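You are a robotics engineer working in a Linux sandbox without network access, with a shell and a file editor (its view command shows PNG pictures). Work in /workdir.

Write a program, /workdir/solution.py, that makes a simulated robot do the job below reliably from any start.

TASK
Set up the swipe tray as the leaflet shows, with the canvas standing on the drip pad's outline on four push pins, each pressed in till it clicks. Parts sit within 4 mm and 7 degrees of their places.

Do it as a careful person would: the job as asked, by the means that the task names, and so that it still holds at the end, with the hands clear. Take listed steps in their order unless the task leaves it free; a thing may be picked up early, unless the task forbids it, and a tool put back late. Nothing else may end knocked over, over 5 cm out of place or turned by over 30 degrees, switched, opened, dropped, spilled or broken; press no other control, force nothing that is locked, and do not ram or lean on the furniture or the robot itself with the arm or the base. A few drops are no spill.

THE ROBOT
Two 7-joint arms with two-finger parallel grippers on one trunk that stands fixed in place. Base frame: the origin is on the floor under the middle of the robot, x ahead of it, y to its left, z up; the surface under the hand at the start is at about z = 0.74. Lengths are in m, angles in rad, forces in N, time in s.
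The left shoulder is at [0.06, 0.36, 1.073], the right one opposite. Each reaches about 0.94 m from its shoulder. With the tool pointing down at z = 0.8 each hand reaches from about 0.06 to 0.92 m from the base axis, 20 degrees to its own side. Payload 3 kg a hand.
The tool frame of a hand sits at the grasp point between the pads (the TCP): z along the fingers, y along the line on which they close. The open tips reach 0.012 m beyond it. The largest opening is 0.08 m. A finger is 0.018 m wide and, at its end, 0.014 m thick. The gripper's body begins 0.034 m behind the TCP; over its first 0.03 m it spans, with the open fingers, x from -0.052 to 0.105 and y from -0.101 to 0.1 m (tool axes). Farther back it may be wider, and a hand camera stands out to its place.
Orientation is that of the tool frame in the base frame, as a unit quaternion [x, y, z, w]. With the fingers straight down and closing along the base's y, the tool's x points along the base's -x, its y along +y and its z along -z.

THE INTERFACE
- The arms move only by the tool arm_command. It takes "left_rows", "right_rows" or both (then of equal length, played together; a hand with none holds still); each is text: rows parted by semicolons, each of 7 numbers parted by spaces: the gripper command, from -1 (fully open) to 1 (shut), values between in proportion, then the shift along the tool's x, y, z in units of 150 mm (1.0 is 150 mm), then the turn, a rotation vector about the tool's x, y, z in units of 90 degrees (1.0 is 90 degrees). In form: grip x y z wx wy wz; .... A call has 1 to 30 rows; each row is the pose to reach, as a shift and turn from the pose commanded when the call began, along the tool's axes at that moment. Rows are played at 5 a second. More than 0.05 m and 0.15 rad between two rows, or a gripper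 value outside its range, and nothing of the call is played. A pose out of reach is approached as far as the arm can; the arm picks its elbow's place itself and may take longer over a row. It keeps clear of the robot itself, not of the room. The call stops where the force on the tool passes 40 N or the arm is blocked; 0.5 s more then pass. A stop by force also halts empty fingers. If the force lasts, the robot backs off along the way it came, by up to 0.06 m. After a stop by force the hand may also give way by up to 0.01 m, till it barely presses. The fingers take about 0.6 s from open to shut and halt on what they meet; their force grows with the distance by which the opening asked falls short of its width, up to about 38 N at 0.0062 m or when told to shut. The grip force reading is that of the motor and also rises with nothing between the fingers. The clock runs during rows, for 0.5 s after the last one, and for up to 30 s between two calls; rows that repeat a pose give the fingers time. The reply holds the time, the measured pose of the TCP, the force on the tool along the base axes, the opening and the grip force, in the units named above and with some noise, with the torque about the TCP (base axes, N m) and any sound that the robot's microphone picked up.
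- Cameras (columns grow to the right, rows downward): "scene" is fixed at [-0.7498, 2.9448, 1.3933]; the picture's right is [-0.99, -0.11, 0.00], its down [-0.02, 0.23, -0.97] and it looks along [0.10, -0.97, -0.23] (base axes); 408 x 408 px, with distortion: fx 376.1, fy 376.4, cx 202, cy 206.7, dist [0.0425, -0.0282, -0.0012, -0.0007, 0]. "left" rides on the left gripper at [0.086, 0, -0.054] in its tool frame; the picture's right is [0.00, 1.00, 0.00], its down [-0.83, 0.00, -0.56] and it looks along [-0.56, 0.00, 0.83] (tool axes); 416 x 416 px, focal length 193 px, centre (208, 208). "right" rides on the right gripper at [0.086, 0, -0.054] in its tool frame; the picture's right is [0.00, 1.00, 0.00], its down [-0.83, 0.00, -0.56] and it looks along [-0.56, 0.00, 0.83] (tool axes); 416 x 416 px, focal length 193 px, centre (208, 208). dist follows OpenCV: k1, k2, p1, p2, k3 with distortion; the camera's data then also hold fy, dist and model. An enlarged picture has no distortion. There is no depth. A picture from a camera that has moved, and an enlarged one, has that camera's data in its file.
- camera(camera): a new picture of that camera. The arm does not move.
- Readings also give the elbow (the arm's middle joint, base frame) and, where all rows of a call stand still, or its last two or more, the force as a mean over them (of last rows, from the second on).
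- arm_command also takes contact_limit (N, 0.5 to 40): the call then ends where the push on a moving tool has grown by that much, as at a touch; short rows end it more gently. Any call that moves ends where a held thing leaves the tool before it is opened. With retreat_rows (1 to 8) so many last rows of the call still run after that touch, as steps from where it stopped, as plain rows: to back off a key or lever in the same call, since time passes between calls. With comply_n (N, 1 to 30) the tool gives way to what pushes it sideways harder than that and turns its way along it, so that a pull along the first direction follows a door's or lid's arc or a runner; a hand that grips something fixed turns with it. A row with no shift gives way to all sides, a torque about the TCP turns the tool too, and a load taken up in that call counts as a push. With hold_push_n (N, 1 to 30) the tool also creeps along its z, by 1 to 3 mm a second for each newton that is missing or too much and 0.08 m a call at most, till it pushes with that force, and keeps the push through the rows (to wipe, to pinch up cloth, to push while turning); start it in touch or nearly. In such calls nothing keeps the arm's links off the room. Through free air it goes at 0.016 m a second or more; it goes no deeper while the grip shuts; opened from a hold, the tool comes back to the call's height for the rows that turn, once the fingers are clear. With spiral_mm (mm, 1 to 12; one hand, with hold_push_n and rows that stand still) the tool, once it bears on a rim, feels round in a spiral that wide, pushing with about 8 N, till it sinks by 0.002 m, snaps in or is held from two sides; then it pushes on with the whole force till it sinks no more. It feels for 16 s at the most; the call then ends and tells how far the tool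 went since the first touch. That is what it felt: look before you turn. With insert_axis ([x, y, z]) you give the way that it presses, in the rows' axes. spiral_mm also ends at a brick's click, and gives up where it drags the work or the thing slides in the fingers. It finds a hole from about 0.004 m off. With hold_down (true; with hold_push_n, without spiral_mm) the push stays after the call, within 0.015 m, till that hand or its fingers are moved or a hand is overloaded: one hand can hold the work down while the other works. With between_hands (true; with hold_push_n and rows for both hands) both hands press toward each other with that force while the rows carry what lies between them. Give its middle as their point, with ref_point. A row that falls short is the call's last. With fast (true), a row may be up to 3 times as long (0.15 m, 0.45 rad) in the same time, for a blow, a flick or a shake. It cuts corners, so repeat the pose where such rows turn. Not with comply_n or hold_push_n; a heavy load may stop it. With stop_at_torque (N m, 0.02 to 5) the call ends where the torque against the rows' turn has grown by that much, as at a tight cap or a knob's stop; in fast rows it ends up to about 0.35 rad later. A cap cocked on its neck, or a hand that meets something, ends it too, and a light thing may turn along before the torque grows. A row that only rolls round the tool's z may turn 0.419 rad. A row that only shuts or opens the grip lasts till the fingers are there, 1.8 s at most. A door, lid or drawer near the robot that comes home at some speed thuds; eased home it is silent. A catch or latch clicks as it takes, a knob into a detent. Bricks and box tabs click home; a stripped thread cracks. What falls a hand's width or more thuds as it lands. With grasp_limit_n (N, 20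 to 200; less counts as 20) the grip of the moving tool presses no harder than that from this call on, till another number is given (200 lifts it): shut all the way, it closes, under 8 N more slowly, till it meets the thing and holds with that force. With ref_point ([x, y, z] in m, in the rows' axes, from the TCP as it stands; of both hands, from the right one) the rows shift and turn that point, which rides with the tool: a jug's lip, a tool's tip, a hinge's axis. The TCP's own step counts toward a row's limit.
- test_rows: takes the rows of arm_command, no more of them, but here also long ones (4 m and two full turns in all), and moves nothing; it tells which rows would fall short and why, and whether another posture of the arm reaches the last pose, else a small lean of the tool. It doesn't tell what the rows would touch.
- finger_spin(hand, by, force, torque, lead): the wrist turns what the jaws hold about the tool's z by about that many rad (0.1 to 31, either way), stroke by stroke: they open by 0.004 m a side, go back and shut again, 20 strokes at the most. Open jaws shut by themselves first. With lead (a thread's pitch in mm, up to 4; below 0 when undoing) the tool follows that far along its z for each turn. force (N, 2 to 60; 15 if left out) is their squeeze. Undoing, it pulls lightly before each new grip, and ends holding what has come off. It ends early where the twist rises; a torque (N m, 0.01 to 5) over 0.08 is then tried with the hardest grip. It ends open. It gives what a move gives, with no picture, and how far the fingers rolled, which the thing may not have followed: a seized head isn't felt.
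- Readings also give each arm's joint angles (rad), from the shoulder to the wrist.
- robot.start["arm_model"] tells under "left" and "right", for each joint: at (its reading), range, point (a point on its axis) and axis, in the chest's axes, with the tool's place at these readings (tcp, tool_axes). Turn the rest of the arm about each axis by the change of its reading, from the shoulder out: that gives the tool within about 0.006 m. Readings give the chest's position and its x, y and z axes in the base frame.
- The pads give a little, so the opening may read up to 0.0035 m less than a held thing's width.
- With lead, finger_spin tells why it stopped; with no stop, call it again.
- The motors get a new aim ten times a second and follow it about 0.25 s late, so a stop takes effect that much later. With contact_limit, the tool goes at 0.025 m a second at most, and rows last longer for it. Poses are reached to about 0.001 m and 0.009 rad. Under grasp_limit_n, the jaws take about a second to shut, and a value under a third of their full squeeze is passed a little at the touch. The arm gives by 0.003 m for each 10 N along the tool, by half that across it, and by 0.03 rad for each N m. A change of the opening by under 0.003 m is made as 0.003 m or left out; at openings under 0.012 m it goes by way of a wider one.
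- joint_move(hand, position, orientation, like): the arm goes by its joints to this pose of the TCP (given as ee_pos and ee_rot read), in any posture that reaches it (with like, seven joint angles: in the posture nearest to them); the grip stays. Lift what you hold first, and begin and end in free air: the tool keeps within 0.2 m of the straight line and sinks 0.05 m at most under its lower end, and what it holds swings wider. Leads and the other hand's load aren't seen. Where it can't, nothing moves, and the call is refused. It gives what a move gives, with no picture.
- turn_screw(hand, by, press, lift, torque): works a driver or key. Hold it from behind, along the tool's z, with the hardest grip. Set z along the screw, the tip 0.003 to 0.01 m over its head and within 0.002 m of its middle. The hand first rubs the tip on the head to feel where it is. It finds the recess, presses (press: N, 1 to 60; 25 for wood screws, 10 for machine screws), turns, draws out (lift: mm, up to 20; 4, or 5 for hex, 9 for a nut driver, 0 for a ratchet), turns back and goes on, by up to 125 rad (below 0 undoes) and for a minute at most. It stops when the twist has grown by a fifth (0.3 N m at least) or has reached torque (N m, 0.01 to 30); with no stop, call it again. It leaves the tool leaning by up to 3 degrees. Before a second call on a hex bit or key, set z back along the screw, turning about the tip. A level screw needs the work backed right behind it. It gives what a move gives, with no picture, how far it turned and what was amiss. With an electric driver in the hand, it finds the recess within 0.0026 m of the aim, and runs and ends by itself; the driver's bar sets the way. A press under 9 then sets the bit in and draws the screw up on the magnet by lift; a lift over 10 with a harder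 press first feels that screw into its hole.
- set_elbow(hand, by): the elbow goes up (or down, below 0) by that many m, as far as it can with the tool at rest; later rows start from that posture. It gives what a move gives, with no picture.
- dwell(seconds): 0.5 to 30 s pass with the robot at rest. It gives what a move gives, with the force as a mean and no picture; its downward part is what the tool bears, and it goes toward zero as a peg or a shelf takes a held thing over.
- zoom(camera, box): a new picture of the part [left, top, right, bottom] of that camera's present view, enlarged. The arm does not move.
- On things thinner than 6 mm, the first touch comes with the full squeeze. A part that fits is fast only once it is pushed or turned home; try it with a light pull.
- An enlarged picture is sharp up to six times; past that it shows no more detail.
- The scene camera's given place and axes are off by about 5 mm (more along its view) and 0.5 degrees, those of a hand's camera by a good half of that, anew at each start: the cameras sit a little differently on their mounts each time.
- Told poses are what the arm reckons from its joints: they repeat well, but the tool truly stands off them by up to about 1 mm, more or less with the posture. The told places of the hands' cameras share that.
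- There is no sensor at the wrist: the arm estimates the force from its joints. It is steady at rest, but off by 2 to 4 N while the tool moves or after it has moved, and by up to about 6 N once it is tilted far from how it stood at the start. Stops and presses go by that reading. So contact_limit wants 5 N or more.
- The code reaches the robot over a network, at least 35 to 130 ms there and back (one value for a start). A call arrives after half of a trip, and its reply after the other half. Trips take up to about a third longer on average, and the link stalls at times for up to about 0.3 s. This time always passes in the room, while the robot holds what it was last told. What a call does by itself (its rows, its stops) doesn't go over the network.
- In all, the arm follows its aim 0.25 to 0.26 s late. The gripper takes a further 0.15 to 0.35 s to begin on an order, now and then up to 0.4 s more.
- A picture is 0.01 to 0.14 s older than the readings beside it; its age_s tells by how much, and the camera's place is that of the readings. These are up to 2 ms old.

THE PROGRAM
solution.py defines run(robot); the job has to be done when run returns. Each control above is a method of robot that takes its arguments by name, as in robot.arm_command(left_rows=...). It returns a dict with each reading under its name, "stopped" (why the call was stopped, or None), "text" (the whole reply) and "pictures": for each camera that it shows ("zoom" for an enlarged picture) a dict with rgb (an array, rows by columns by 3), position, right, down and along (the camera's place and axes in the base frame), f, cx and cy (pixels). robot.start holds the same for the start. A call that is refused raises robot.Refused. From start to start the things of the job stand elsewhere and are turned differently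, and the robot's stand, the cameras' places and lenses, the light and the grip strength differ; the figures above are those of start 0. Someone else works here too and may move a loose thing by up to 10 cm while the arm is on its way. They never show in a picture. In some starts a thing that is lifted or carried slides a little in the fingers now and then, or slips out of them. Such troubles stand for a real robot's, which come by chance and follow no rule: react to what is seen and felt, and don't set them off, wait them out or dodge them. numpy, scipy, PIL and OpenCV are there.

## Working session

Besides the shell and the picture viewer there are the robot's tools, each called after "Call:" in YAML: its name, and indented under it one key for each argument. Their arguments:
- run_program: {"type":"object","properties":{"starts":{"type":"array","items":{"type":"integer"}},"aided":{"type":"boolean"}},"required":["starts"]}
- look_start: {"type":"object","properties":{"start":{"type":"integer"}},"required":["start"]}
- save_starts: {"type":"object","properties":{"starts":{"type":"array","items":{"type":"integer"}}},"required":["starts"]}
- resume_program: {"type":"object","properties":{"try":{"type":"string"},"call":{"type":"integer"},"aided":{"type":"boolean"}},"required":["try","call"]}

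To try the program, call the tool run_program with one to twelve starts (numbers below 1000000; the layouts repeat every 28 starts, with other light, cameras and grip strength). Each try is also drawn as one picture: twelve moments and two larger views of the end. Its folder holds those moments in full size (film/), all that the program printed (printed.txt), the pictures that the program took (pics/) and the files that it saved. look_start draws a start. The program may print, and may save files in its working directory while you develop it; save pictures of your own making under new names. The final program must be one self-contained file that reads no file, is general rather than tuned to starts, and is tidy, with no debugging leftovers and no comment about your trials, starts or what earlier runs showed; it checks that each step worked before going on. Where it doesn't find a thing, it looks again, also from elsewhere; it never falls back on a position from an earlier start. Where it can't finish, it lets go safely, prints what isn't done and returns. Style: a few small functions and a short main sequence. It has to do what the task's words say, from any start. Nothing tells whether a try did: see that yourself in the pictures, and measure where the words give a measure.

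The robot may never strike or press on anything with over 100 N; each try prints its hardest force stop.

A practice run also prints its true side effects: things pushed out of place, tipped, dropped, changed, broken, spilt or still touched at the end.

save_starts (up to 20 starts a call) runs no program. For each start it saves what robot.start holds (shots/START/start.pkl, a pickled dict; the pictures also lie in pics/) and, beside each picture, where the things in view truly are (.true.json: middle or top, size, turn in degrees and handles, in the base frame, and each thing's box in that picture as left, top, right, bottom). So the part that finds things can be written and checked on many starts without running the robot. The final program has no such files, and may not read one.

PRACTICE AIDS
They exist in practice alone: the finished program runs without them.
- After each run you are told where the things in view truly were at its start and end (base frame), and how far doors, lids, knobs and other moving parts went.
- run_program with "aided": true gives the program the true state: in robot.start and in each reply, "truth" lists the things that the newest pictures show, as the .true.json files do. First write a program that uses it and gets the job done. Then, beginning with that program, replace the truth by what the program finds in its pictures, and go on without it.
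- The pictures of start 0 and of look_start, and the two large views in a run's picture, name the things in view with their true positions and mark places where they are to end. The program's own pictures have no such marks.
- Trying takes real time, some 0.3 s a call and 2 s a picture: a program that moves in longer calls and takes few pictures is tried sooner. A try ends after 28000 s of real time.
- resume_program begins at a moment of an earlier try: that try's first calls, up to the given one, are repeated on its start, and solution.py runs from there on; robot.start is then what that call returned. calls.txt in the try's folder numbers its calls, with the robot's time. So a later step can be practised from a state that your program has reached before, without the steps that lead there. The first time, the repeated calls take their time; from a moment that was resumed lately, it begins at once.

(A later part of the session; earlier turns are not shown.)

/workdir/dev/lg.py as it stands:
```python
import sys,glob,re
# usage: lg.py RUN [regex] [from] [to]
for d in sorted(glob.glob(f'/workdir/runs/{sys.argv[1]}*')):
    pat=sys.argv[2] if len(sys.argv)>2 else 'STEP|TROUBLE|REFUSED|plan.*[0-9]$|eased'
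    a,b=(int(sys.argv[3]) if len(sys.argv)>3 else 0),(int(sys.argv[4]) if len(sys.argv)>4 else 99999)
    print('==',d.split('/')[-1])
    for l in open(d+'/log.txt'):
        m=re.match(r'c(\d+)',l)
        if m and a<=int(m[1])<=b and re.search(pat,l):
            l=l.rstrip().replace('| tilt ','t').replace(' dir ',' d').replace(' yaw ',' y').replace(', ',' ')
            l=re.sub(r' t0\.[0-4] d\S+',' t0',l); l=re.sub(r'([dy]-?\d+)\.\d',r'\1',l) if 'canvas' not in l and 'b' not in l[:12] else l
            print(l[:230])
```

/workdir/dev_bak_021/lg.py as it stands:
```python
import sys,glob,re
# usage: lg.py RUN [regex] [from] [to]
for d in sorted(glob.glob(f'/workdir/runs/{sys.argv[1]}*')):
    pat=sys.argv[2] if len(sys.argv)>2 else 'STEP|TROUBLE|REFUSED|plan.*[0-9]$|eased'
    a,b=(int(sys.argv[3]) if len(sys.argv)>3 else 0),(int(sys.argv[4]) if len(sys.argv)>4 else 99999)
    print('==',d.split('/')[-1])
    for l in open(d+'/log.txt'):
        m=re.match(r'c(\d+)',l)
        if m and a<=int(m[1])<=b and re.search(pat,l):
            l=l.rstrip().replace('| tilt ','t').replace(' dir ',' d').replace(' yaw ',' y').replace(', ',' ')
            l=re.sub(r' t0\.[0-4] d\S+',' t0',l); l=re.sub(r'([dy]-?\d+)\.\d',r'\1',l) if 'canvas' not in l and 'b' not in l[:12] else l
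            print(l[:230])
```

```bash
cd /workdir && python3 dev/lg.py 025 'TROUBLE|found|left the' | head -80
```

```text
== 025_start0
c33 found canvas 0 [486.9 265.4 757.7 t0 y0.0] 0.4296 [465.1 112.8 760.7 t0 y180.0] 0.2364
c33 found pin 0 [721.5 333.8 751.7 t180.0 d0 y180] 0.8963 [649.5 423.8 751.9 t94.0 d-20 y160] 0.7998 [512.7 395.0 751.9 t94.0 d120 y-60] 0.7382 [674.7 247.4 760.9 t94.0 d-40 y140] 0.7289 [699.9 330.2 760.9 t94.0 d180 y-0] 0.2142
c40 found white pot 0 [516.0 -280.6 771.7 t0 y0] 0.9531 [408.0 -129.4 774.5 t80.0 d180 y180] 0.6171
c40 found copper pot 0 [750.0 -370.6 761.7 t80.0 d80 y80] 0.7809 [656.4 -298.6 786.5 t80.0 d-40 y-40] 0.6092
c40 found teal pot 0 [613.2 -359.8 771.7 t0 y0] 0.9508
c40 found navy pot 0 [400.8 -298.6 771.7 t0 y0] 0.7949
c40 found umber pot 0 [523.2 -417.4 771.7 t0 y0] 0.9224 [746.4 -385.0 761.7 t80.0 d80 y80] 0.5906
c40 found yellow pot 0 [400.8 -485.8 762.7 t180.0 d0 y180] 0.9037 [753.6 -370.6 761.7 t80.0 d80 y80] 0.3671
c40 found card 0 [667.0 -299.7 787.2 t0 y-0] 0.9136 [702.5 -316.9 743.3 t88.0 d-110 y-110] 0.3146
c40 found stylus 0 [664.9 -395.7 814.2 t0 y-0] 0.635
c261 TROUBLE the pin cannot be put down as it is held deliver:1453 < lay_off:1515 < advance:1535 < install:1545 < pin_canvas:1620 < persist:1913
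c417    REFUSED joint_move it found no way there; nothing moved
c543 TROUBLE something has been moved confirm:1317 < pick:1433 < advance:1534 < install:1545 < put_in:1757 < persist:1913
c556 found card 0 [667.0 -299.7 787.2 t0 y-0] 0.9234 [702.5 -316.9 743.3 t88.0 d-110 y-110] 0.3294
c564 TROUBLE something has been moved confirm:1317 < pick:1433 < advance:1534 < install:1545 < put_in:1757 < persist:1913
c577 found card 0 [667.0 -299.7 787.2 t0 y-0] 0.9109 [707.0 -316.9 743.3 t88.0 d-100 y-100] 0.325
c585 TROUBLE something has been moved confirm:1317 < pick:1433 < advance:1534 < install:1545 < put_in:1757 < persist:1913
c598 found card 0 [667.0 -299.7 787.2 t0 y-0] 0.9127 [702.5 -316.9 743.3 t88.0 d-110 y-110] 0.3207
c598 found stylus 0 [664.9 -395.7 814.2 t0 y-0] 0.6327
c633 TROUBLE something has been moved confirm:1317 < pick:1433 < advance:1534 < install:1545 < put_in:1757 < persist:1913
c645 found stylus 0 [664.9 -395.7 814.2 t0 y-0] 0.6272
== 025_start1
c34 found canvas 0 [386.0 259.8 758.6 t0 y-80.0] 0.3932 [244.4 259.8 749.6 t0 y70.0] 0.2515
c34 found pin 0 [544.2 244.7 774.4 t0 y0] 0.9366 [505.3 367.5 752.6 t180.0 d0 y180] 0.9123 [606.1 353.1 757.9 t41.0 d-140 y-140] 0.8765 [656.5 155.1 752.8 t94.0 d-160 y20] 0.7443
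c41 found white pot 0 [295.7 -516.9 763.6 t0 y0] 0.857 [342.5 -333.3 771.5 t80.0 d-100 y-100] 0.6354
c41 found copper pot 0 [407.3 -347.7 772.6 t0 y0] 0.9128 [558.5 -351.3 787.3 t80.0 d40 y40] 0.6219
c41 found teal pot 0 [515.3 -419.7 772.6 t0 y0] 0.936
c41 found navy pot 0 [324.5 -333.3 772.6 t0 y0] 0.8063
c41 found umber pot 0 [418.1 -455.7 772.6 t0 y0] 0.92 [551.3 -444.9 771.5 t80.0 d40 y40] 0.5855
c41 found yellow pot 0 [511.7 -534.9 763.6 t0 y0] 0.8695 [410.9 -344.1 772.6 t0 y0] 0.4488
c41 found card 0 [568.9 -348.2 788.1 t0 y0] 0.9699 [609.1 -348.3 744.2 t88.0 d-100 y-100] 0.2765
c41 found stylus 0 [567.4 -444.2 815.1 t0 y0] 0.6213
c133     arm_command ['stopped in row 3 (left hand): the held thing left the tool; the comman']
c133 TROUBLE the pin has slipped out read:598 < play:615 < move:621 < reach:724 < travel:717 < deliver:1454 < lay_off:1515 < advance:1535 < install:1545 < pin_canvas:1620 < persist:1913
c159 found pin 2 [465.7 227.1 761.6 t180.0 d0 y180] 0.4958 [433.3 11.1 809.4 t41.0 d-160 y-160] 0.4376
== 025_start2
c32 found canvas 0 [425.5 253.9 757.9 t0 y0.0] 0.3967 [425.5 79.7 761.7 t0 y-90.0] 0.2373
c32 found pin 0 [674.5 23.6 752.2 t94.0 d-80 y100] 0.6894 [699.7 264.8 752.2 t94.0 d-60 y120] 0.6504 [573.7 318.8 761.2 t94.0 d-140 y40] 0.6176 [631.3 336.8 761.2 t94.0 d100 y-80] 0.5878
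c39 found white pot 0 [553.1 -274.0 771.9 t0 y0] 0.9326 [358.7 -140.8 774.7 t80.0 d180 y180] 0.6553
c39 found copper pot 0 [455.9 -299.2 771.9 t0 y0] 0.9078 [607.1 -277.6 786.7 t80.0 d-40 y-40] 0.6535
c39 found teal pot 0 [513.5 -364.0 771.9 t0 y0] 0.9412
c39 found navy pot 0 [373.1 -295.6 771.9 t0 y0] 0.8265 [570.7 -65.0 774.9 t0 y0] 0.2149
c39 found umber pot 0 [499.1 -497.2 761.9 t80.0 d-100 y-100] 0.8173 [596.3 -292.0 770.9 t80.0 d-120 y-120] 0.5841
c39 found yellow pot 0 [423.5 -396.4 771.9 t0 y0] 0.9438 [452.3 -295.6 771.9 t0 y0] 0.4396
c39 found card 0 [617.6 -300.0 787.4 t0 y0] 0.9964 [653.3 -317.4 743.6 t88.0 d-100 y-100] 0.2955
c39 found stylus 0 [615.8 -396.0 814.4 t0 y0] 0.6294
c170     joint_move ['stopped (left hand): the held thing left the tool; the commanded pose ']
c170 TROUBLE the pin has slipped out read:598 < swing:635 < travel:718 < deliver:1454 < lay_off:1515 < advance:1535 < install:1545 < pin_canvas:1620 < persist:1913
c182 found pin 0 [548.8 168.8 766.2 t41.0 d-80 y-80] 0.8902 [487.6 57.2 804.6 t180.0 d0 y180] 0.4964
== 025_start5
c32 found canvas 0 [487.3 458.9 757.6 t0 y120.0] 0.4393 [737.8 164.8 748.6 t0 y-100.0] 0.2232
c32 found pin 0 [689.4 386.5 760.9 t94.0 d-40 y140] 0.7647 [646.2 537.7 756.9 t41.0 d-100 y-100] 0.7499 [754.2 530.5 751.9 t94.0 d160 y-20] 0.7187 [689.4 278.5 760.9 t94.0 d-60 y120] 0.6693
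c39 found white pot 0 [674.1 -343.1 761.6 t80.0 d-80 y-80] 0.781 [425.7 -152.3 770.6 t80.0 d-60 y-60] 0.6512
c39 found copper pot 0 [508.5 -145.1 771.6 t0 y0] 0.9069 [656.1 -159.5 787.4 t0 y0] 0.6171
c39 found teal pot 0 [576.9 -274.7 771.6 t0 y0] 0.9048
c39 found navy pot 0 [407.7 -159.5 771.6 t0 y0] 0.7784
c39 found umber pot 0 [494.1 -274.7 771.6 t0 y0] 0.852 [425.7 -170.3 770.6 t80.0 d140 y140] 0.5312
c39 found yellow pot 0 [396.9 -249.5 771.6 t0 y0] 0.8961 [508.5 -145.1 771.6 t0 y0] 0.4298
c39 found card 0 [666.8 -149.9 787.1 t0 y-0] 0.9592 [702.3 -167.0 743.3 t88.0 d-110 y-110] 0.3272
c39 found stylus 0 [664.6 -245.8 814.1 t0 y-0] 0.6155
c51     arm_command ['stopped in row 2 (left hand): the held thing left the tool; the comman']
c51 TROUBLE the canvas has slipped out read:598 < play:615 < move:621 < reach:724 < pick:1440 < advance:1534 < install:1545 < lay_canvas:1557 < pin_canvas:1614 < persist:1913
c64 found canvas 0 [487.3 458.9 757.6 t0 y120.0] 0.4351 [737.8 186.6 748.6 t0 y-90.0] 0.2473
== 025_start6
c34 found canvas 0 [471.7 376.4 757.6 t0 y-90.0] 0.3796 [406.3 202.1 748.6 t0 y-130.0] 0.2434
c47 found pin 2 [739.4 292.3 760.9 t94.0 d-140 y40] 0.7905 [591.6 495.1 751.9 t94.0 d40 y-140] 0.7135 [588.0 293.5 760.9 t94.0 d160 y-20] 0.6803 [624.0 387.1 760.9 t94.0 d40 y-140] 0.5396 [757.4 303.1 751.9 t94.0 d0 y180] 0.3107
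c47 found white pot 0 [656.7 -202.1 771.6 t0 y0] 0.9352 [458.7 -47.3 774.4 t80.0 d180 y180] 0.6294
c47 found copper pot 0 [559.5 -194.9 771.6 t0 y0] 0.9395 [559.5 -292.1 771.6 t0 y0] 0.6643
c47 found teal pot 0 [440.7 -202.1 771.6 t0 y0] 0.8172
c47 found navy pot 0 [519.9 -400.1 762.6 t180.0 d0 y180] 0.7571
c47 found umber pot 0 [559.5 -292.1 771.6 t0 y0] 0.8888 [462.3 -202.1 770.6 t80.0 d-100 y-100] 0.5068
c47 found yellow pot 0 [469.5 -274.1 771.6 t0 y0] 0.9226 [559.5 -194.9 771.6 t0 y0] 0.4363
c47 found card 0 [717.7 -199.4 787.1 t0 y0] 0.8979 [753.3 -216.8 743.3 t88.0 d-110 y-110] 0.3064
c47 found stylus 0 [715.8 -295.4 814.1 t0 y0] 0.6246
c283 TROUBLE the pin has met something on its way down set_down:1356 < deliver:1463 < lay_off:1515 < advance:1535 < install:1545 < pin_canvas:1620 < persist:1913
c300     arm_command ['stopped in row 1 (left hand): the held thing left the tool; the comman']
c300 TROUBLE the pin has slipped out read:598 < play:615 < move:621 < set_down:1351 < deliver:1463 < lay_off:1515 < regroup:1785 < persist:1910
c313 found pin 0 [642.0 311.5 760.9 t94.0 d180 y-0] 0.6867 [584.4 160.3 807.8 t41.0 d-160 y-160] 0.4144
== 025_start7Exception ignored on flushing sys.stdout:
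BrokenPipeError: [Errno 32] Broken pipe
```

```bash
cd /workdir && cat dev/p1_core.py dev/p2_shapes.py
```

```text
"""Set up the swipe tray: pins into the canvas, canvas onto the pad, pots, card and stylus."""
import contextlib
import functools
import itertools
import math

import cv2
import numpy as np
from scipy import ndimage, optimize, spatial
from scipy.spatial.transform import Rotation

X, Y, Z = np.eye(3)
DOWN = np.diag([-1.0, 1.0, -1.0])


# ---------------------------------------------------------------- geometry

class Trouble(Exception):
    """A step went otherwise than planned."""


class OutOfReach(Trouble):
    """An arm cannot get to where it was sent."""


def unit(v):
    v = np.asarray(v, float)
    return v / np.maximum(np.linalg.norm(v, axis=-1, keepdims=True), 1e-12)


def turn(axis, degrees):
    return Rotation.from_rotvec(unit(axis) * np.radians(degrees)).as_matrix()


def angle(a, b):
    return np.degrees(np.arccos(np.clip(unit(a) @ unit(b), -1, 1)))


def pose(position=(0, 0, 0), axes=np.eye(3)):
    matrix = np.eye(4)
    matrix[:3, :3], matrix[:3, 3] = axes, position
    return matrix


def twist(values):
    """The pose given by a shift and a rotation vector."""
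    return pose(values[:3], Rotation.from_rotvec(values[3:6]).as_matrix())


def untwist(frame):
    return np.r_[frame[:3, 3], Rotation.from_matrix(frame[:3, :3]).as_rotvec()]


def inverse(frame):
    return pose(-frame[:3, :3].T @ frame[:3, 3], frame[:3, :3].T)


def apply(frame, points):
    return np.asarray(points, float) @ frame[:3, :3].T + frame[:3, 3]


def shifted(frame, shift):
    return pose(frame[:3, 3] + shift, frame[:3, :3])


def heading(frame):
    return np.degrees(np.arctan2(frame[1, 0], frame[0, 0]))


def apart(first, second, metres, degrees):
    """Whether two frames differ by more than that."""
    off = untwist(inverse(first) @ second)
    return np.linalg.norm(off[:3]) > metres or np.degrees(np.linalg.norm(off[3:])) > degrees


def midway(first, second):
    return first @ twist(untwist(inverse(first) @ second) / 2)


def between(start, end, step=0.04, degrees=7.5):
    """Poses along the straight way from start (left out) to end."""
    way = untwist(inverse(start) @ end)
    count = max(np.linalg.norm(way[:3]) / step, np.degrees(np.linalg.norm(way[3:])) / degrees, 1)
    return [start @ twist(way * part) for part in np.linspace(0, 1, int(np.ceil(count)) + 1)[1:]]


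def mm(*values):
    return np.array(values, float) / 1000


def aligning(source, target):
    """The least rotation that takes one direction to another."""
    return Rotation.align_vectors([target], [source])[0].as_matrix()


def grid(*ranges):
    return np.stack(np.meshgrid(*ranges, indexing="ij"), -1).reshape(-1, len(ranges))


def spaced(low, high, step):
    return np.linspace(low, high, int(np.ceil((high - low) / step - 1e-6)) + 1)


# ---------------------------------------------------------------- shapes (given in mm)

class Block:
    """A box, by its extent along x, y and z."""

    def __init__(self, *spans):
        self.low, self.high = mm(*spans).T

    def holds(self, points):
        return np.all((points > self.low) & (points < self.high), -1)

    def surface(self, step):
        sides = [spaced(low, high, step) for low, high in zip(self.low, self.high)]
        return np.concatenate([grid(*sides[:k], sides[k][[0, -1]], *sides[k + 1:]) for k in range(3)])

    def curves(self, eye):
        ends = list(zip(self.low, self.high))
        lines = [grid(*ends[:k], spaced(*ends[k], 0.004)[1:-1], *ends[k + 1:]) for k in range(3)]
        return np.concatenate(lines), np.repeat(np.eye(3), [len(line) for line in lines], 0)


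class Ridge(Block):
    """A box that narrows along x to a ridge at x = 0."""

    def surface(self, step):
        points = super().surface(step)
        points[:, 0] *= 1 - points[:, 2] / self.high[2]
        return points


class Rounded(Block):
    """A box swollen by a radius, which rounds its edges."""

    def __init__(self, *spans, radius):
        super().__init__(*spans)
        self.radius = radius / 1000

    def holds(self, points, slack=0):
        return np.linalg.norm(points - np.clip(points, self.low, self.high), axis=-1) < self.radius - slack

    def surface(self, step):
        points = super().surface(step)
        return points + self.radius * unit((points >= self.high) * 1.0 - (points <= self.low))

    def curves(self, eye):
        points, tangents = super().curves(eye)
        out = self.radius * unit(np.cross(tangents, points - eye))
        points, tangents = joined((points + out, tangents), (points - out, tangents))
        outside = ~self.holds(points, 1e-6)
        return points[outside], tangents[outside]


class Lathe:
    """A solid of revolution about z, by heights and radii."""

    def __init__(self, *profile, at=(0, 0)):
        self.heights, self.radii = mm(*profile).T
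        self.at = mm(*at, 0)

    def holds(self, points):
        points = points - self.at
        return np.hypot(points[..., 0], points[..., 1]) < np.interp(points[..., 2], self.heights, self.radii, -1, -1)

    def surface(self, step):
        corners = np.c_[np.r_[0, self.radii, 0], np.r_[self.heights[0], self.heights, self.heights[-1]]]
        profile = np.concatenate([a + np.outer(spaced(0, 1, step / (np.linalg.norm(b - a) + 1e-9)), b - a)
                                  for a, b in zip(corners, corners[1:])])
        return self.at + np.concatenate([ring(r, h, int(6.3 * r / step) + 3)[0] for r, h in profile])

    def curves(self, eye):
        """The rims, and the lines along which the flanks turn away from the eye."""
        eye = eye - self.at
        found = [ring(r, h, int(2600 * r)) for r, h in zip(self.radii, self.heights)]
        for h, rise, r, flare in zip(self.heights, np.diff(self.heights), self.radii, np.diff(self.radii)):
            cosine = (r + flare / rise * (eye[2] - h)) / np.hypot(eye[0], eye[1])
            parts = spaced(0, 1, 0.002 / np.hypot(rise, flare))[1:-1, None]
            for sign in (-1, 1) if abs(cosine) < 1 else ():
                bearing = np.arctan2(eye[1], eye[0]) + sign * np.arccos(cosine)
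                out = np.array([np.cos(bearing), np.sin(bearing), 0])
                line = flare * out + rise * Z
                found.append((r * out + h * Z + parts * line, unit(line) + 0 * parts))
        points, tangents = map(np.concatenate, zip(*found))
        return points + self.at, tangents


def ring(radius, height, count, at=(0, 0)):
    """Points on a level circle with their tangents, clockwise from above."""
    bearing = np.linspace(0, 2 * np.pi, count, endpoint=False)
    out = np.c_[np.cos(bearing), np.sin(bearing), 0 * bearing]
    return radius * out + [*at, height], np.cross(out, Z)


def polygon(corners, step=0.008):
    """Points along a closed line with their tangents."""
    corners = np.asarray(corners, float)
    sides = [(a + np.outer(spaced(0, 1, step / np.linalg.norm(b - a))[1:-1], b - a), unit(b - a))
             for a, b in zip(corners, np.roll(corners, -1, 0))]
    return np.concatenate([p for p, _ in sides]), np.concatenate([t + 0 * p for p, t in sides])


def rectangle(xs, ys, height, step=0.008):
    return polygon(mm(*[(xs[i], ys[j], height) for i, j in ((0, 0), (0, 1), (1, 1), (1, 0))]), step)


def joined(*curves):
    return tuple(map(np.concatenate, zip(*curves)))


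def skin_of(solids, step):
    return np.concatenate([solid.surface(step) for solid in solids])


def hand_blocks(opening):
    """The gripper in its tool frame: the fingers first, then the body with its cameras."""
    fingers = []
    for inner, outer, wide, zs in ((0, 15, 9, (-8, 11.3)), (5, 21, 10, (-17, -8)), (10, 26.5, 11, (-37, -17))):
        inner, outer = inner + 500 * opening + 0.01, outer + 500 * opening
        fingers += [Block((-wide, wide), ys, zs) for ys in ((inner, outer), (-outer, -inner))]
    body = [Block((-21, 21), (-104, 104), (-115, -36)), Block((-52, -28), (-17, 17), (-86, -48)),
            Block((20, 80), (-6, 6), (-102, -70)), Block((76, 99), (-14, 14), (-86, -52)),
            Block((99, 111), (-14, 14), (-82, -63)), Lathe((-265, 50), (-110, 46))]
    return fingers, body
```

```bash
cd /workdir && cat dev/p3_sight.py
```

```text
# ---------------------------------------------------------------- pictures

class View:
    """A picture with its camera, and a mask of what the hand leaves free."""

    def __init__(self, picture, mount, balance=1):
        self.rgb = np.asarray(picture["rgb"] * balance, np.float32)
        axes = np.column_stack([picture[name] for name in ("right", "down", "along")])
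        self.told = pose(picture["position"], Rotation.from_matrix(axes).as_matrix())
        self.frame = self.told @ mount
        self.focal = picture["f"]
        self.centre = np.array([picture["cx"], picture["cy"]]) - 0.5
        self.free = np.ones(self.rgb.shape[:2], np.uint8)
        self.blurred, self.trust, self.screen = {}, 10, None

    @property
    def eye(self):
        return self.frame[:3, 3]

    def pixels(self, points):
        local = (np.asarray(points) - self.eye) @ self.frame[:3, :3]
        return self.centre + self.focal * local[..., :2] / np.maximum(local[..., 2:], 0.002)

    def screened(self, points):
        """Which points lie behind the things on the view's map, if it has one."""
        if not self.screen:
            return np.zeros(len(points), bool)
        rays = points[:, None] + mm(*range(0, 60, 3))[:, None] * unit(self.eye - points)[:, None]
        return np.any(self.screen.height(rays) > np.maximum(rays[..., 2], self.screen.table + 0.014) + 0.002, 1)

    def hide(self, points):
        """Mask the convex outline of these points."""
        cv2.fillConvexPoly(self.free, cv2.convexHull(np.round(self.pixels(points)).astype(np.int32)), 0)
        self.blurred = {}

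    def hide_hand(self, tool, opening):
        fingers, body = hand_blocks(opening)
        for block in fingers + body[:1]:
            self.hide(apply(tool, block.surface(1)))

    def colours(self, points, blur=0):
        """The colours seen at points in the room; NaN where they are hidden or outside."""
        blur = round(2 * blur) / 2
        if blur not in self.blurred:
            image = cv2.GaussianBlur(self.rgb, (0, 0), blur) if blur else self.rgb
            self.blurred[blur] = np.where(self.free[..., None], image, np.float32(np.nan))
        flat = self.pixels(points).reshape(-1, 2).astype(np.float32)
        padded = np.resize(flat, (len(flat) // 2048 + 1, 2048, 2))
        found = cv2.remap(self.blurred[blur], padded, None, cv2.INTER_LINEAR, borderValue=(np.nan,) * 4)
        return found.reshape(-1, 3)[:len(flat)].reshape(np.shape(points))


def share(first, second, floor=25):
    return (first - second) / (first + second + floor)


def green(rgb):
    r, g, b = np.moveaxis(rgb, -1, 0)
    return np.clip(5 * np.minimum(share(g, r) - 0.03, 1.5 * share(g, b)), 0, 1)


def red(rgb):
    r, g, b = np.moveaxis(rgb, -1, 0)
    return np.clip(6 * (share(r, g) - 0.2), 0, 1) * np.clip(3 - 8 * share(g, b), 0, 1)


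def purple(rgb):
    r, g, b = np.moveaxis(rgb, -1, 0)
    return np.clip(10 * np.minimum(share(b, g), 2 * share(r, g)), 0, 1)


def painted(paint):
    """A feature: how much a colour is like this glossy paint, in light or in shade, or under some glare."""
    def likeness(rgb, colour):
        shade = np.clip(rgb @ colour / (colour @ colour), 0.65, 1.35)[..., None] * colour
        spread = 0.03 + np.std(colour) / np.mean(colour) / 3
        return np.exp(-np.sum((rgb - shade) ** 2, -1) / np.sum(shade ** 2, -1) / spread ** 2)

    glaring = np.hypot(paint, 45)
    return lambda rgb: np.maximum(likeness(rgb, paint), 0.8 * likeness(rgb, glaring))


def wooden(rgb):
    return 6 * share(rgb[..., 0], rgb[..., 2])


def bluish(rgb):
    return -wooden(rgb)


def bright(rgb):
    return np.log(rgb.mean(-1) + 10)


def dark(rgb):
    return -bright(rgb)


def edge_of(feature):
    """A cue: the feature is stronger inside an edge than outside."""
    return lambda inner, middle, outer: feature(inner) - feature(outer)


def line_of(feature):
    """A cue: the feature is stronger on a line than on both its sides."""
    return lambda inner, middle, outer: feature(middle) - np.maximum(feature(inner), feature(outer))


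def any_edge(inner, middle, outer):
    return 4 * np.linalg.norm(share(inner, outer), axis=-1)


class Model:
    """What a thing looks like: solids whose outline shows by a cue, and marks that show by their own.

    A hollow thing gives the solids that it truly consists of as its walls."""

    def __init__(self, solids, cue=None, marks=(), walls=None):
        self.solids, self.cue, self.marks = solids, cue, marks
        self.skin, coarse = skin_of(walls or solids, 0.002), skin_of(solids, 0.005)
        self.hull = coarse[spatial.ConvexHull(coarse).vertices]
        self.radius = np.linalg.norm(self.hull, axis=1).max()

    def outline(self, eye):
        """The points of the silhouette with their outward normals, and those of the creases within it."""
        points, tangents = joined(*[solid.curves(eye) for solid in self.solids])
        rays = unit(points - eye)
        normals = unit(np.cross(tangents, rays))
        depths = 2 * self.radius * np.linspace(-1, 1, 41) ** 3
        along = points[:, None] + depths[:, None] * rays[:, None]
        outer, inner = (np.any([solid.holds(along + side * normals[:, None]) for solid in self.solids], 0)
                        for side in (0.0003, -0.0003))
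        border = outer.any(1) != inner.any(1)
        crease = ~border & ~(outer & inner)[:, depths < -0.0005].any(1)
        normals = np.where(inner.any(1)[:, None], normals, -normals)
        return (points[border], normals[border]), (points[crease], normals[crease])

    def edges(self, frame, view, fine=False):
        """For each cue the points to look at, their normals across the line of sight, and its width."""
        eye = apply(inverse(frame), view.eye)
        found = []
        if self.cue:
            border, creases = self.outline(eye)
            found = [(*joined(border, creases), any_edge, 0) if fine else (*border, self.cue, 0)]
        for (points, tangents), cue, width in self.marks if eye[2] > 0 or not self.cue else ():
            found.append((points, unit(np.cross(tangents, points - eye)), cue, width))
        return [(apply(frame, points), normals @ frame[:3, :3].T, cue, width)
                for points, normals, cue, width in found if len(points)]


def trace(view, points, normals, cue, width, reach):
    """How far along each normal the cue is strongest, and how strong it is there (NaN where hidden)."""
    pixel = np.linalg.norm(points.mean(0) - view.eye) / view.focal
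    step = max(reach / 16, pixel / 4)
    gap = int(np.ceil(max(width, 1.3 * pixel, reach / 8) / step))
    count = max(int(reach / step), 3)
    offsets = step * np.arange(-count - gap, count + gap + 1)
    colours = view.colours(points[:, None] + offsets[:, None] * normals[:, None])
    colours = ndimage.convolve1d(colours, np.ones(gap | 1) / (gap | 1), axis=1, mode="nearest")
    response = cue(colours[:, :-2 * gap], colours[:, gap:-gap], colours[:, 2 * gap:])
    hidden = np.isnan(response[:, count - 1:count + 2]).any(1)
    response, offsets = np.nan_to_num(response), offsets[gap:-gap]
    best = (response / (response.max(1, keepdims=True) + 0.3) * (1 - 0.4 * (offsets / reach) ** 2)).argmax(1)
    strength = response[np.arange(len(best)), best]
    near = np.abs(np.arange(len(offsets)) - best[:, None]) <= gap
    weights = near * np.maximum(response - 0.6 * strength[:, None], 0) + 1e-9
    return weights @ offsets / weights.sum(1), np.where(hidden, np.nan, strength)


def observe(model, frame, view, reach):
    """The model's edges in a view: points, normals, how far off they show and how clearly.

    Every fourth point behind a known thing stays in as unseen, or a model would gain by hiding."""
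    found = []
    for points, normals, cue, width in model.edges(frame, view, fine=reach < 0.0012):
        offsets, strength = trace(view, points, normals, cue, width, reach)
        screened = view.screened(points)
        seen = ~np.isnan(strength) & (~screened | (np.arange(len(points)) % 4 == 0))
        weights = np.clip(5 * strength - 0.25, 0, 1) * ~screened
        found.append((points[seen], normals[seen], offsets[seen], weights[seen]))
    return joined(*found)


def levers(points, normals, frame):
    """How far points move along their normals for a small shift and turn of a frame that carries them."""
    return np.c_[normals, np.cross(points - frame[:3, 3], normals)]


def nudged(frame, change):
    return pose(frame[:3, 3] + change[:3], twist(change)[:3, :3] @ frame[:3, :3])


def robust_solve(rows, offsets, weights, scale, stiffness):
    change = np.zeros(rows.shape[1])
    for spread in scale * np.array([2, 1, 0.7, 0.5, 0.4]):
        trust = weights / (1 + ((offsets - rows @ change) / spread) ** 2) ** 2
        change = np.linalg.solve(rows.T @ (rows * trust[:, None]) + np.diag(stiffness), rows.T @ (trust * offsets))
    return change


FREE = np.array([1, 1, 1, 1e-4, 1e-4, 1e-4]) * 0.02
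LEVEL = FREE + [0, 0, 0, 1e6, 1e6, 0]
FLAT = LEVEL + [0, 0, 1e6, 0, 0, 0]
STIFF = np.repeat([8, 0.006], 3)
COARSE, FINE = (4, 3, 2, 1.5), (1.1, 1, 0.7)


def fit(model, frame, views, reaches, stiffness=FREE):
    """Move a model onto its edges in the views; gives its frame and the share of its edges that agree.

    Each view may slip a little against the others, as the arm's told poses do."""
    slips, trusts = np.zeros((len(views), 3)), np.repeat([view.trust for view in views], 3)
    for reach in mm(*reaches):
        found = []
        for own, slip, view in zip(np.eye(len(views)), slips, views):
            points, normals, offsets, weights = observe(model, shifted(frame, slip), view, reach)
            found.append((np.c_[levers(points, normals, frame), np.kron(own, normals)], offsets, weights))
        rows, offsets, weights = joined(*found)
        change = robust_solve(rows, offsets, weights, reach / 2, np.r_[stiffness, trusts])
        frame, slips = nudged(frame, change), slips + change[6:].reshape(-1, 3)
    agree = weights * np.exp(-((offsets - rows @ change) / (0.4 * reach)) ** 2)
    return frame, agree.sum() / max(len(agree), 30)


def slide(model, frame, view, reaches):
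    """A flat fit in one far view, rated by a free one, which allows for the camera's own error."""
    frame = fit(model, frame, [view], reaches, FLAT)[0]
    return frame, fit(model, frame, [view], (reaches[-1], 0.85 * reaches[-1]))[1]


def refit(model, frame, view, reaches):
    """A flat fit in one view, with the agreement in the direction where the edges agree least."""
    frame, agreement = fit(model, frame, [view], reaches, FLAT)
    _, normals, offsets, weights = observe(model, frame, view, 0.002)
    facing = (normals @ ring(1, 0, 24)[0].T) ** 2
    return frame, min(agreement, *((weights * (np.abs(offsets) < 0.001)) @ facing + 4) / (facing.sum(0) + 4))


def scores(model, frame, shifts, views, slack):
    """How well the model's edges show within slack of their places, for each shift of its frame."""
    total, count = 0, 1e-9
    for view in views:
        pixel = np.linalg.norm(frame[:3, 3] - view.eye) / view.focal
        for points, normals, cue, width in model.edges(frame, view, fine=slack < 0.0012):
            pick = slice(None, None, int(len(points) * slack / 0.12) + 1)
            spots, across = points[pick] + shifts[:, None], max(width, slack, pixel) * normals[pick]
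            response = cue(*view.colours(np.array([spots - across, spots, spots + across]), 0.4 * slack / pixel))
            total = total + np.nansum(np.sqrt(np.clip(response, 0, 1)), 1)
            count = count + np.sum(np.where(np.isnan(response), 0.3, 1), 1)
    return total / count + np.zeros(len(shifts))


def search(model, frames, shifts, views, slack):
    """Each frame at its best shift, the best of them first."""
    tables = [scores(model, frame, shifts, views, slack) for frame in frames]
    order = np.argsort([-table.max() for table in tables])
    return [shifted(frames[k], shifts[tables[k].argmax()]) for k in order]


def cube(step, count, depth=None):
    """Shifts on a lattice of step mm, count steps to each side."""
    depth = count if depth is None else depth
    return grid(*[np.arange(-n, n + 1) * step / 1000 for n in (count, count, depth)])


def turned(frame, yaws):
    return [pose(frame[:3, 3], turn(Z, yaw) @ frame[:3, :3]) for yaw in yaws]


def best_of(fits):
    return max(fits, key=lambda found: found[1])


def polish(model, frame, views, stiffness=FREE):
    """A fine fit that also tries the near neighbours of a frame, since edges that lie close are easily mistaken."""
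    best = fit(model, frame, views, FINE, stiffness)
    loose = np.diag(stiffness < 1)[3:][stiffness[3:] < 1] * 0.002 / model.radius
    shifts = cube(1.2, 3, 3 * (stiffness[2] < 1))
    for _ in range(3):
        frames = [nudged(best[0], change) for change in (np.zeros(6), *loose, *-loose)]
        starts = search(model, frames, shifts, views, 0.001)[:3]
        rival = best_of(fit(model, start, views, FINE, stiffness) for start in starts)
        if rival[1] < best[1] + 0.01:
            break
        best = rival
    return best


def locate(model, frames, shifts, views, stiffness=FREE):
    """The best fit from these frames and shifts, and its agreement. The first frame and level shifts get their chance."""
    starts = [frames[0], *search(model, frames, shifts[shifts[:, 2] == 0], views, 0.003)[:4],
              *search(model, frames, shifts, views, 0.003)[:5]]
    fits = sorted((fit(model, start, views, COARSE + FINE, stiffness) for start in starts), key=lambda found: -found[1])
    return best_of(polish(model, frame, views, stiffness) for frame, _ in fits[:2])
```

```bash
cd /workdir && cat dev/p4_arm.py dev/p4b_ground.py
```

```text
# ---------------------------------------------------------------- the arms

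HIGH_POSTURE = np.array([0, 0, 0, 1.9, 0, 1.2, 0])


class Chain:
    """The kinematics of one arm, for many postures at once."""

    def __init__(self, model, chest):
        self.zero = np.array(model["at"])
        self.low, self.high = np.array(model["range"]).T
        self.low[3] = 0.55
        self.points = np.array(model["point"]) + chest
        self.axes = unit(model["axis"])
        axes = Rotation.from_matrix(np.array(model["tool_axes"]).T).as_matrix()
        self.tool = pose(np.array(model["tcp"]) + chest, axes)

    def forward(self, postures):
        """The tool's poses, and a point on each joint's axis with that axis."""
        frame = np.tile(np.eye(4), (len(postures), 1, 1))
        points, axes = [], []
        for point, axis, by in zip(self.points, self.axes, (postures - self.zero).T):
            points.append(frame[:, :3, :3] @ point + frame[:, :3, 3])
            axes.append(frame[:, :3, :3] @ axis)
            cross = np.cross(np.eye(3), axis)
            joint = np.tile(np.eye(4), (len(postures), 1, 1))
            joint[:, :3, :3] += np.sin(by)[:, None, None] * cross + (1 - np.cos(by))[:, None, None] * (cross @ cross)
            joint[:, :3, 3] = point - joint[:, :3, :3] @ point
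            frame = frame @ joint
        return frame @ self.tool, np.stack(points, 1), np.stack(axes, 1)

    def solve(self, goals, seeds, steps=40):
        """Postures for the goal poses, found from the seeds, and whether each reaches its goal."""
        postures = np.array(seeds, float)
        middle, half = (self.low + self.high) / 2, (self.high - self.low) / 2
        for left in range(steps, -1, -1):
            tools, points, axes = self.forward(postures)
            spin = Rotation.from_matrix(goals[..., :3, :3] @ tools[:, :3, :3].transpose(0, 2, 1)).as_rotvec()
            error = np.concatenate([goals[..., :3, 3] - tools[:, :3, 3], 0.3 * spin], 1)
            if not left:
                return postures, np.linalg.norm(error, axis=1) < 0.001
            jacobian = np.concatenate([np.cross(axes, tools[:, None, :3, 3] - points), 0.3 * axes], 2)
            ease = -0.25 * ((postures - middle) / half) ** 7 * (left > 3)
            error -= np.einsum("nji,nj->ni", jacobian, ease)
            weights = np.linalg.solve(jacobian.transpose(0, 2, 1) @ jacobian + 2e-4 * np.eye(6), error[..., None])
            change = (jacobian @ weights)[..., 0] + ease
            change /= np.maximum(1, np.abs(change).max(1, keepdims=True) / 0.35)
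            postures = np.clip(postures + change, self.low + 0.08, self.high - 0.08)


class Arm:
    """One arm with its gripper and camera, moved in base coordinates."""

    def __init__(self, robot, side):
        self.robot, self.side, self.sign = robot, side, 1 if side == "left" else -1
        self.chain = Chain(robot.start["arm_model"][side], np.array(robot.start["chest position"]))
        self.mount, self.balance = np.eye(4), 1
        self.opening = 0.08
        self.held = self.hold = self.dropped = None
        self.clicked = False
        self.read(robot.start)
        self.camera = inverse(self.tool) @ View(robot.start["pictures"][side], self.mount).told

    def read(self, reply):
        self.clicked |= "snap" in reply["text"] or "click" in reply["text"]
        axes = Rotation.from_quat(reply[self.side + "_ee_rot"]).as_matrix()
        self.tool = pose(reply[self.side + "_ee_pos"], axes)
        self.width = reply[self.side + "_grip_width"]
        self.force = np.array(reply[self.side + "_wrist_force"])
        self.posture = np.array(reply[self.side + "_joint angles"])
        if self.held:
            self.held.frame = self.tool @ self.hold
            if self.width < 0.002 or "left the tool" in reply["text"]:
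                self.dropped, self.held = self.held, None
                raise Trouble(f"the {self.dropped.name} has slipped out")
        return reply["stopped"]

    def rows(self, poses, openings=None):
        openings = [self.opening] * len(poses) if openings is None else openings
        scale = np.repeat([0.15, np.pi / 2], 3)
        rows = [[1 - opening / 0.04, *(untwist(inverse(self.tool) @ frame) / scale)]
                for frame, opening in zip(poses, openings)]
        return "; ".join(" ".join(f"{value:.5f}" for value in row) for row in rows)

    def play(self, poses, openings=None, **options):
        """Run through the poses; tells why the arm was stopped, if it was."""
        openings = [self.opening] * len(poses) if openings is None else openings
        for first in range(0, len(poses), 30):
            part = slice(first, first + 30)
            rows = self.rows(poses[part], openings[part])
            self.opening = openings[part][-1]
            stopped = self.read(self.robot.arm_command(**{self.side + "_rows": rows}, **options))
            if stopped:
                return stopped
        return None

    def move(self, goal, step=0.04, **options):
        return self.play(between(self.tool, goal, step), **options)

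    def grip(self, opening, **options):
        self.play([self.tool], [opening], **options)
        return self.width

    def take(self, thing, frame):
        """Note that a thing rides in the fingers, now at that frame."""
        self.held, self.hold, thing.frame = thing, inverse(self.tool) @ frame, frame

    def swing(self, goal, posture, halvings=2):
        """Go by the joints to a pose in that posture; a way that is refused is tried in halves."""
        quaternion = Rotation.from_matrix(goal[:3, :3]).as_quat()
        try:
            self.read(self.robot.joint_move(hand=self.side, position=goal[:3, 3].tolist(),
                                            orientation=quaternion.tolist(), like=posture.tolist()))
        except self.robot.Refused:
            if not halvings:
                return self.reach(goal, metres=0.02)
            half = (self.posture + posture) / 2
            self.swing(self.chain.forward(half[None])[0][0], half, halvings - 1)
            self.swing(goal, posture, halvings - 1)

    def zoom(self, point, radius):
        """An enlarged picture of a ball round a point."""
        local = apply(inverse(self.tool @ self.camera @ self.mount), point)
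        depth = max(local[2], 0.02)
        half = int(np.clip(193 * radius * np.linalg.norm(local) / depth ** 2, 35, 208))
        u, v = np.clip(208 + 193 * local[:2] / depth, half, 416 - half).astype(int).tolist()
        reply = self.robot.zoom(camera=self.side, box=[u - half, v - half, u + half, v + half])
        view = View(reply["pictures"]["zoom"], self.mount, self.balance)
        view.hide_hand(self.tool, self.width)
        return view

    def aimed(self, point, distance, yaw, lean):
        """The tool's pose that sees a point clear of the fingers, the line of sight leaning by lean."""
        axes = turn(Z, yaw) @ turn(Y, 17 - lean) @ DOWN
        sight = turn(Z, yaw) @ turn(Y, -lean) @ -Z
        return pose(point - distance * sight - axes @ self.camera[:3, 3], axes)

    def postures(self, goals, ground):
        """The easiest posture for each goal and its cost, which is endless where there is none."""
        seeds = np.array([self.posture] + [[0, 0, 0, 2, 0, 1, roll] for roll in (-2.6, -0.8, 1)])
        found, reached = self.chain.solve(np.repeat(goals, len(seeds), 0), np.tile(seeds, (len(goals), 1)))
        strain = (2 * found - self.chain.low - self.chain.high) / (self.chain.high - self.chain.low)
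        costs = 2 * (strain ** 12).sum(1) + 0.3 * (found[:, [2, 4]] ** 2).sum(1) ** 0.5
        costs += 0.1 * np.linalg.norm(found - self.posture, axis=1)
        costs = np.where(reached & ground.clears(self.links(found), 8, 0.008), costs, np.inf).reshape(len(goals), -1)
        return found.reshape(len(goals), -1, 7)[np.arange(len(goals)), costs.argmin(1)], costs.min(1)

    def links(self, postures):
        """Points round the forearm and the wrist."""
        joints = self.chain.forward(postures)[1]
        centres = np.linspace(joints[:, 3], joints[:, 4], 6, axis=1)
        ball = 0.07 * unit(grid(*[(-1, 0, 1)] * 3))
        return (centres[:, :, None] + ball).reshape(len(postures), -1, 3)

    def bulk(self):
        """Points all over the hand and what it holds."""
        load = apply(self.hold, self.held.model.hull) if self.held else np.zeros((0, 3))
        return np.concatenate([*hand_points(round(self.width, 2)), load])

    def go(self, goals, ground, efforts=0):
        """Travel to the handiest of the goals."""
        goals = np.array(goals)
        postures, costs = self.postures(goals, ground)
        costs = np.where(ground.clears(carried(goals, self.bulk()), 2, 0), costs + efforts, np.inf)
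        if not np.isfinite(costs.min()):
            raise OutOfReach(f"the {self.side} arm does not reach that far")
        self.travel(goals[costs.argmin()], postures[costs.argmin()], ground)

    def crossing(self, ends, postures, ground):
        """The two ends of a way, raised until the arm can swing between them over all things; None if it cannot."""
        ends, postures = np.array(ends), np.array(postures)
        for level in ends[:, 2, 3].min() + mm(0, 20, 45, 80, 130, 190, 260, 340):
            raised = np.array([shifted(end, max(level - end[2, 3], 0) * Z) for end in ends])
            found, reached = self.chain.solve(raised, postures)
            reached &= raised[:, 2, 3] > ends[:, 2, 3]
            ends[reached], postures[reached] = raised[reached], found[reached]
            way = np.linspace(*postures, 40)
            swept = np.concatenate([carried(self.chain.forward(way)[0], self.bulk()), self.links(way)], 1)
            if ground.clears(swept, 16, 0.016).all():
                return ends, postures[1]
        return None

    def travel(self, goal, posture, ground):
        """Go to the goal over the top of all things: up, across by the joints, and down."""
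        for halts in ([], [HIGH_POSTURE]):
            postures = np.array([self.posture, *halts, posture])
            ends = [self.tool, *self.chain.forward(postures)[0][1:-1], goal]
            legs = [self.crossing(ends[k:k + 2], postures[k:k + 2], ground) for k in range(len(ends) - 1)]
            if all(legs):
                break
        else:
            raise OutOfReach(f"the {self.side} arm finds no free way")
        for (start, end), posture in legs:
            self.reach(start, metres=0.02)
            self.swing(end, posture)
        self.reach(goal)

    def reach(self, goal, metres=0.003, **options):
        """Move straight to the goal, which has to be reached."""
        for _ in range(2):
            if apart(self.tool, goal, 0.002, 0.9) and self.move(goal, **options):
                break
        if apart(self.tool, goal, metres, 750 * metres):
            raise Trouble(f"the {self.side} hand was held up")


# ---------------------------------------------------------------- room to move

@functools.cache
def hand_points(opening):
    fingers, body = hand_blocks(opening)
    return skin_of(fingers, 0.004), skin_of(body, 0.01)


def carried(frames, points):
    return points @ frames[:, :3, :3].transpose(0, 2, 1) + frames[:, None, :3, 3]


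def opening_for(width, margin):
    return np.minimum(width + (1.5 * margin + 4) / 1000, 0.08)


class Ground:
    """A map of the height of all things, in cells of 1 mm, widened by several margins (mm)."""
    CORNER, SIZE = np.array([0.0, -1.0]), np.array([1300, 2000])

    def __init__(self, things, table):
        self.table, heights = table, np.full(self.SIZE, table, np.float32)
        for thing in things:
            points = apply(thing.frame, thing.model.skin).astype(np.float32)
            np.maximum.at(heights, self.cells(points), points[:, 2])
        self.layers = {}
        for margin in range(1, 17):
            shape = cv2.MORPH_RECT if margin % 2 else cv2.MORPH_CROSS
            heights = cv2.dilate(heights, cv2.getStructuringElement(shape, (3, 3)))
            if margin in (2, 4, 8, 16):
                self.layers[margin] = heights

    def cells(self, points):
        cells = np.clip(((points[..., :2] - self.CORNER) * 1000).astype(int), 0, self.SIZE - 1)
        return cells[..., 0], cells[..., 1]

    def height(self, points, margin=2):
        return self.layers[margin][self.cells(points)]

    def clears(self, points, margin, above):
        return (points[..., 2] > self.height(points, margin) + above).all(-1)

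    def room(self, tools, widths):
        """For each pose of a hand round a thing that wide: the margin left to its fingers, 0 if none."""
        fingers, body = hand_points(0)
        sides = np.sign(fingers[:, 1:2]) / 2
        room = np.zeros(len(tools), int)
        for trying in np.array_split(np.arange(len(tools)), len(tools) // 500 + 1):
            for margin in (2, 4, 8):
                spread = opening_for(widths[trying], margin)[:, None] * tools[trying, :3, 1]
                trying = trying[self.clears(carried(tools[trying], fingers) + sides * spread[:, None], margin, 0.0015)]
                trying = trying[self.clears(carried(tools[trying], body), 2 * margin, margin / 500)]
                room[trying] = margin
        return room
```

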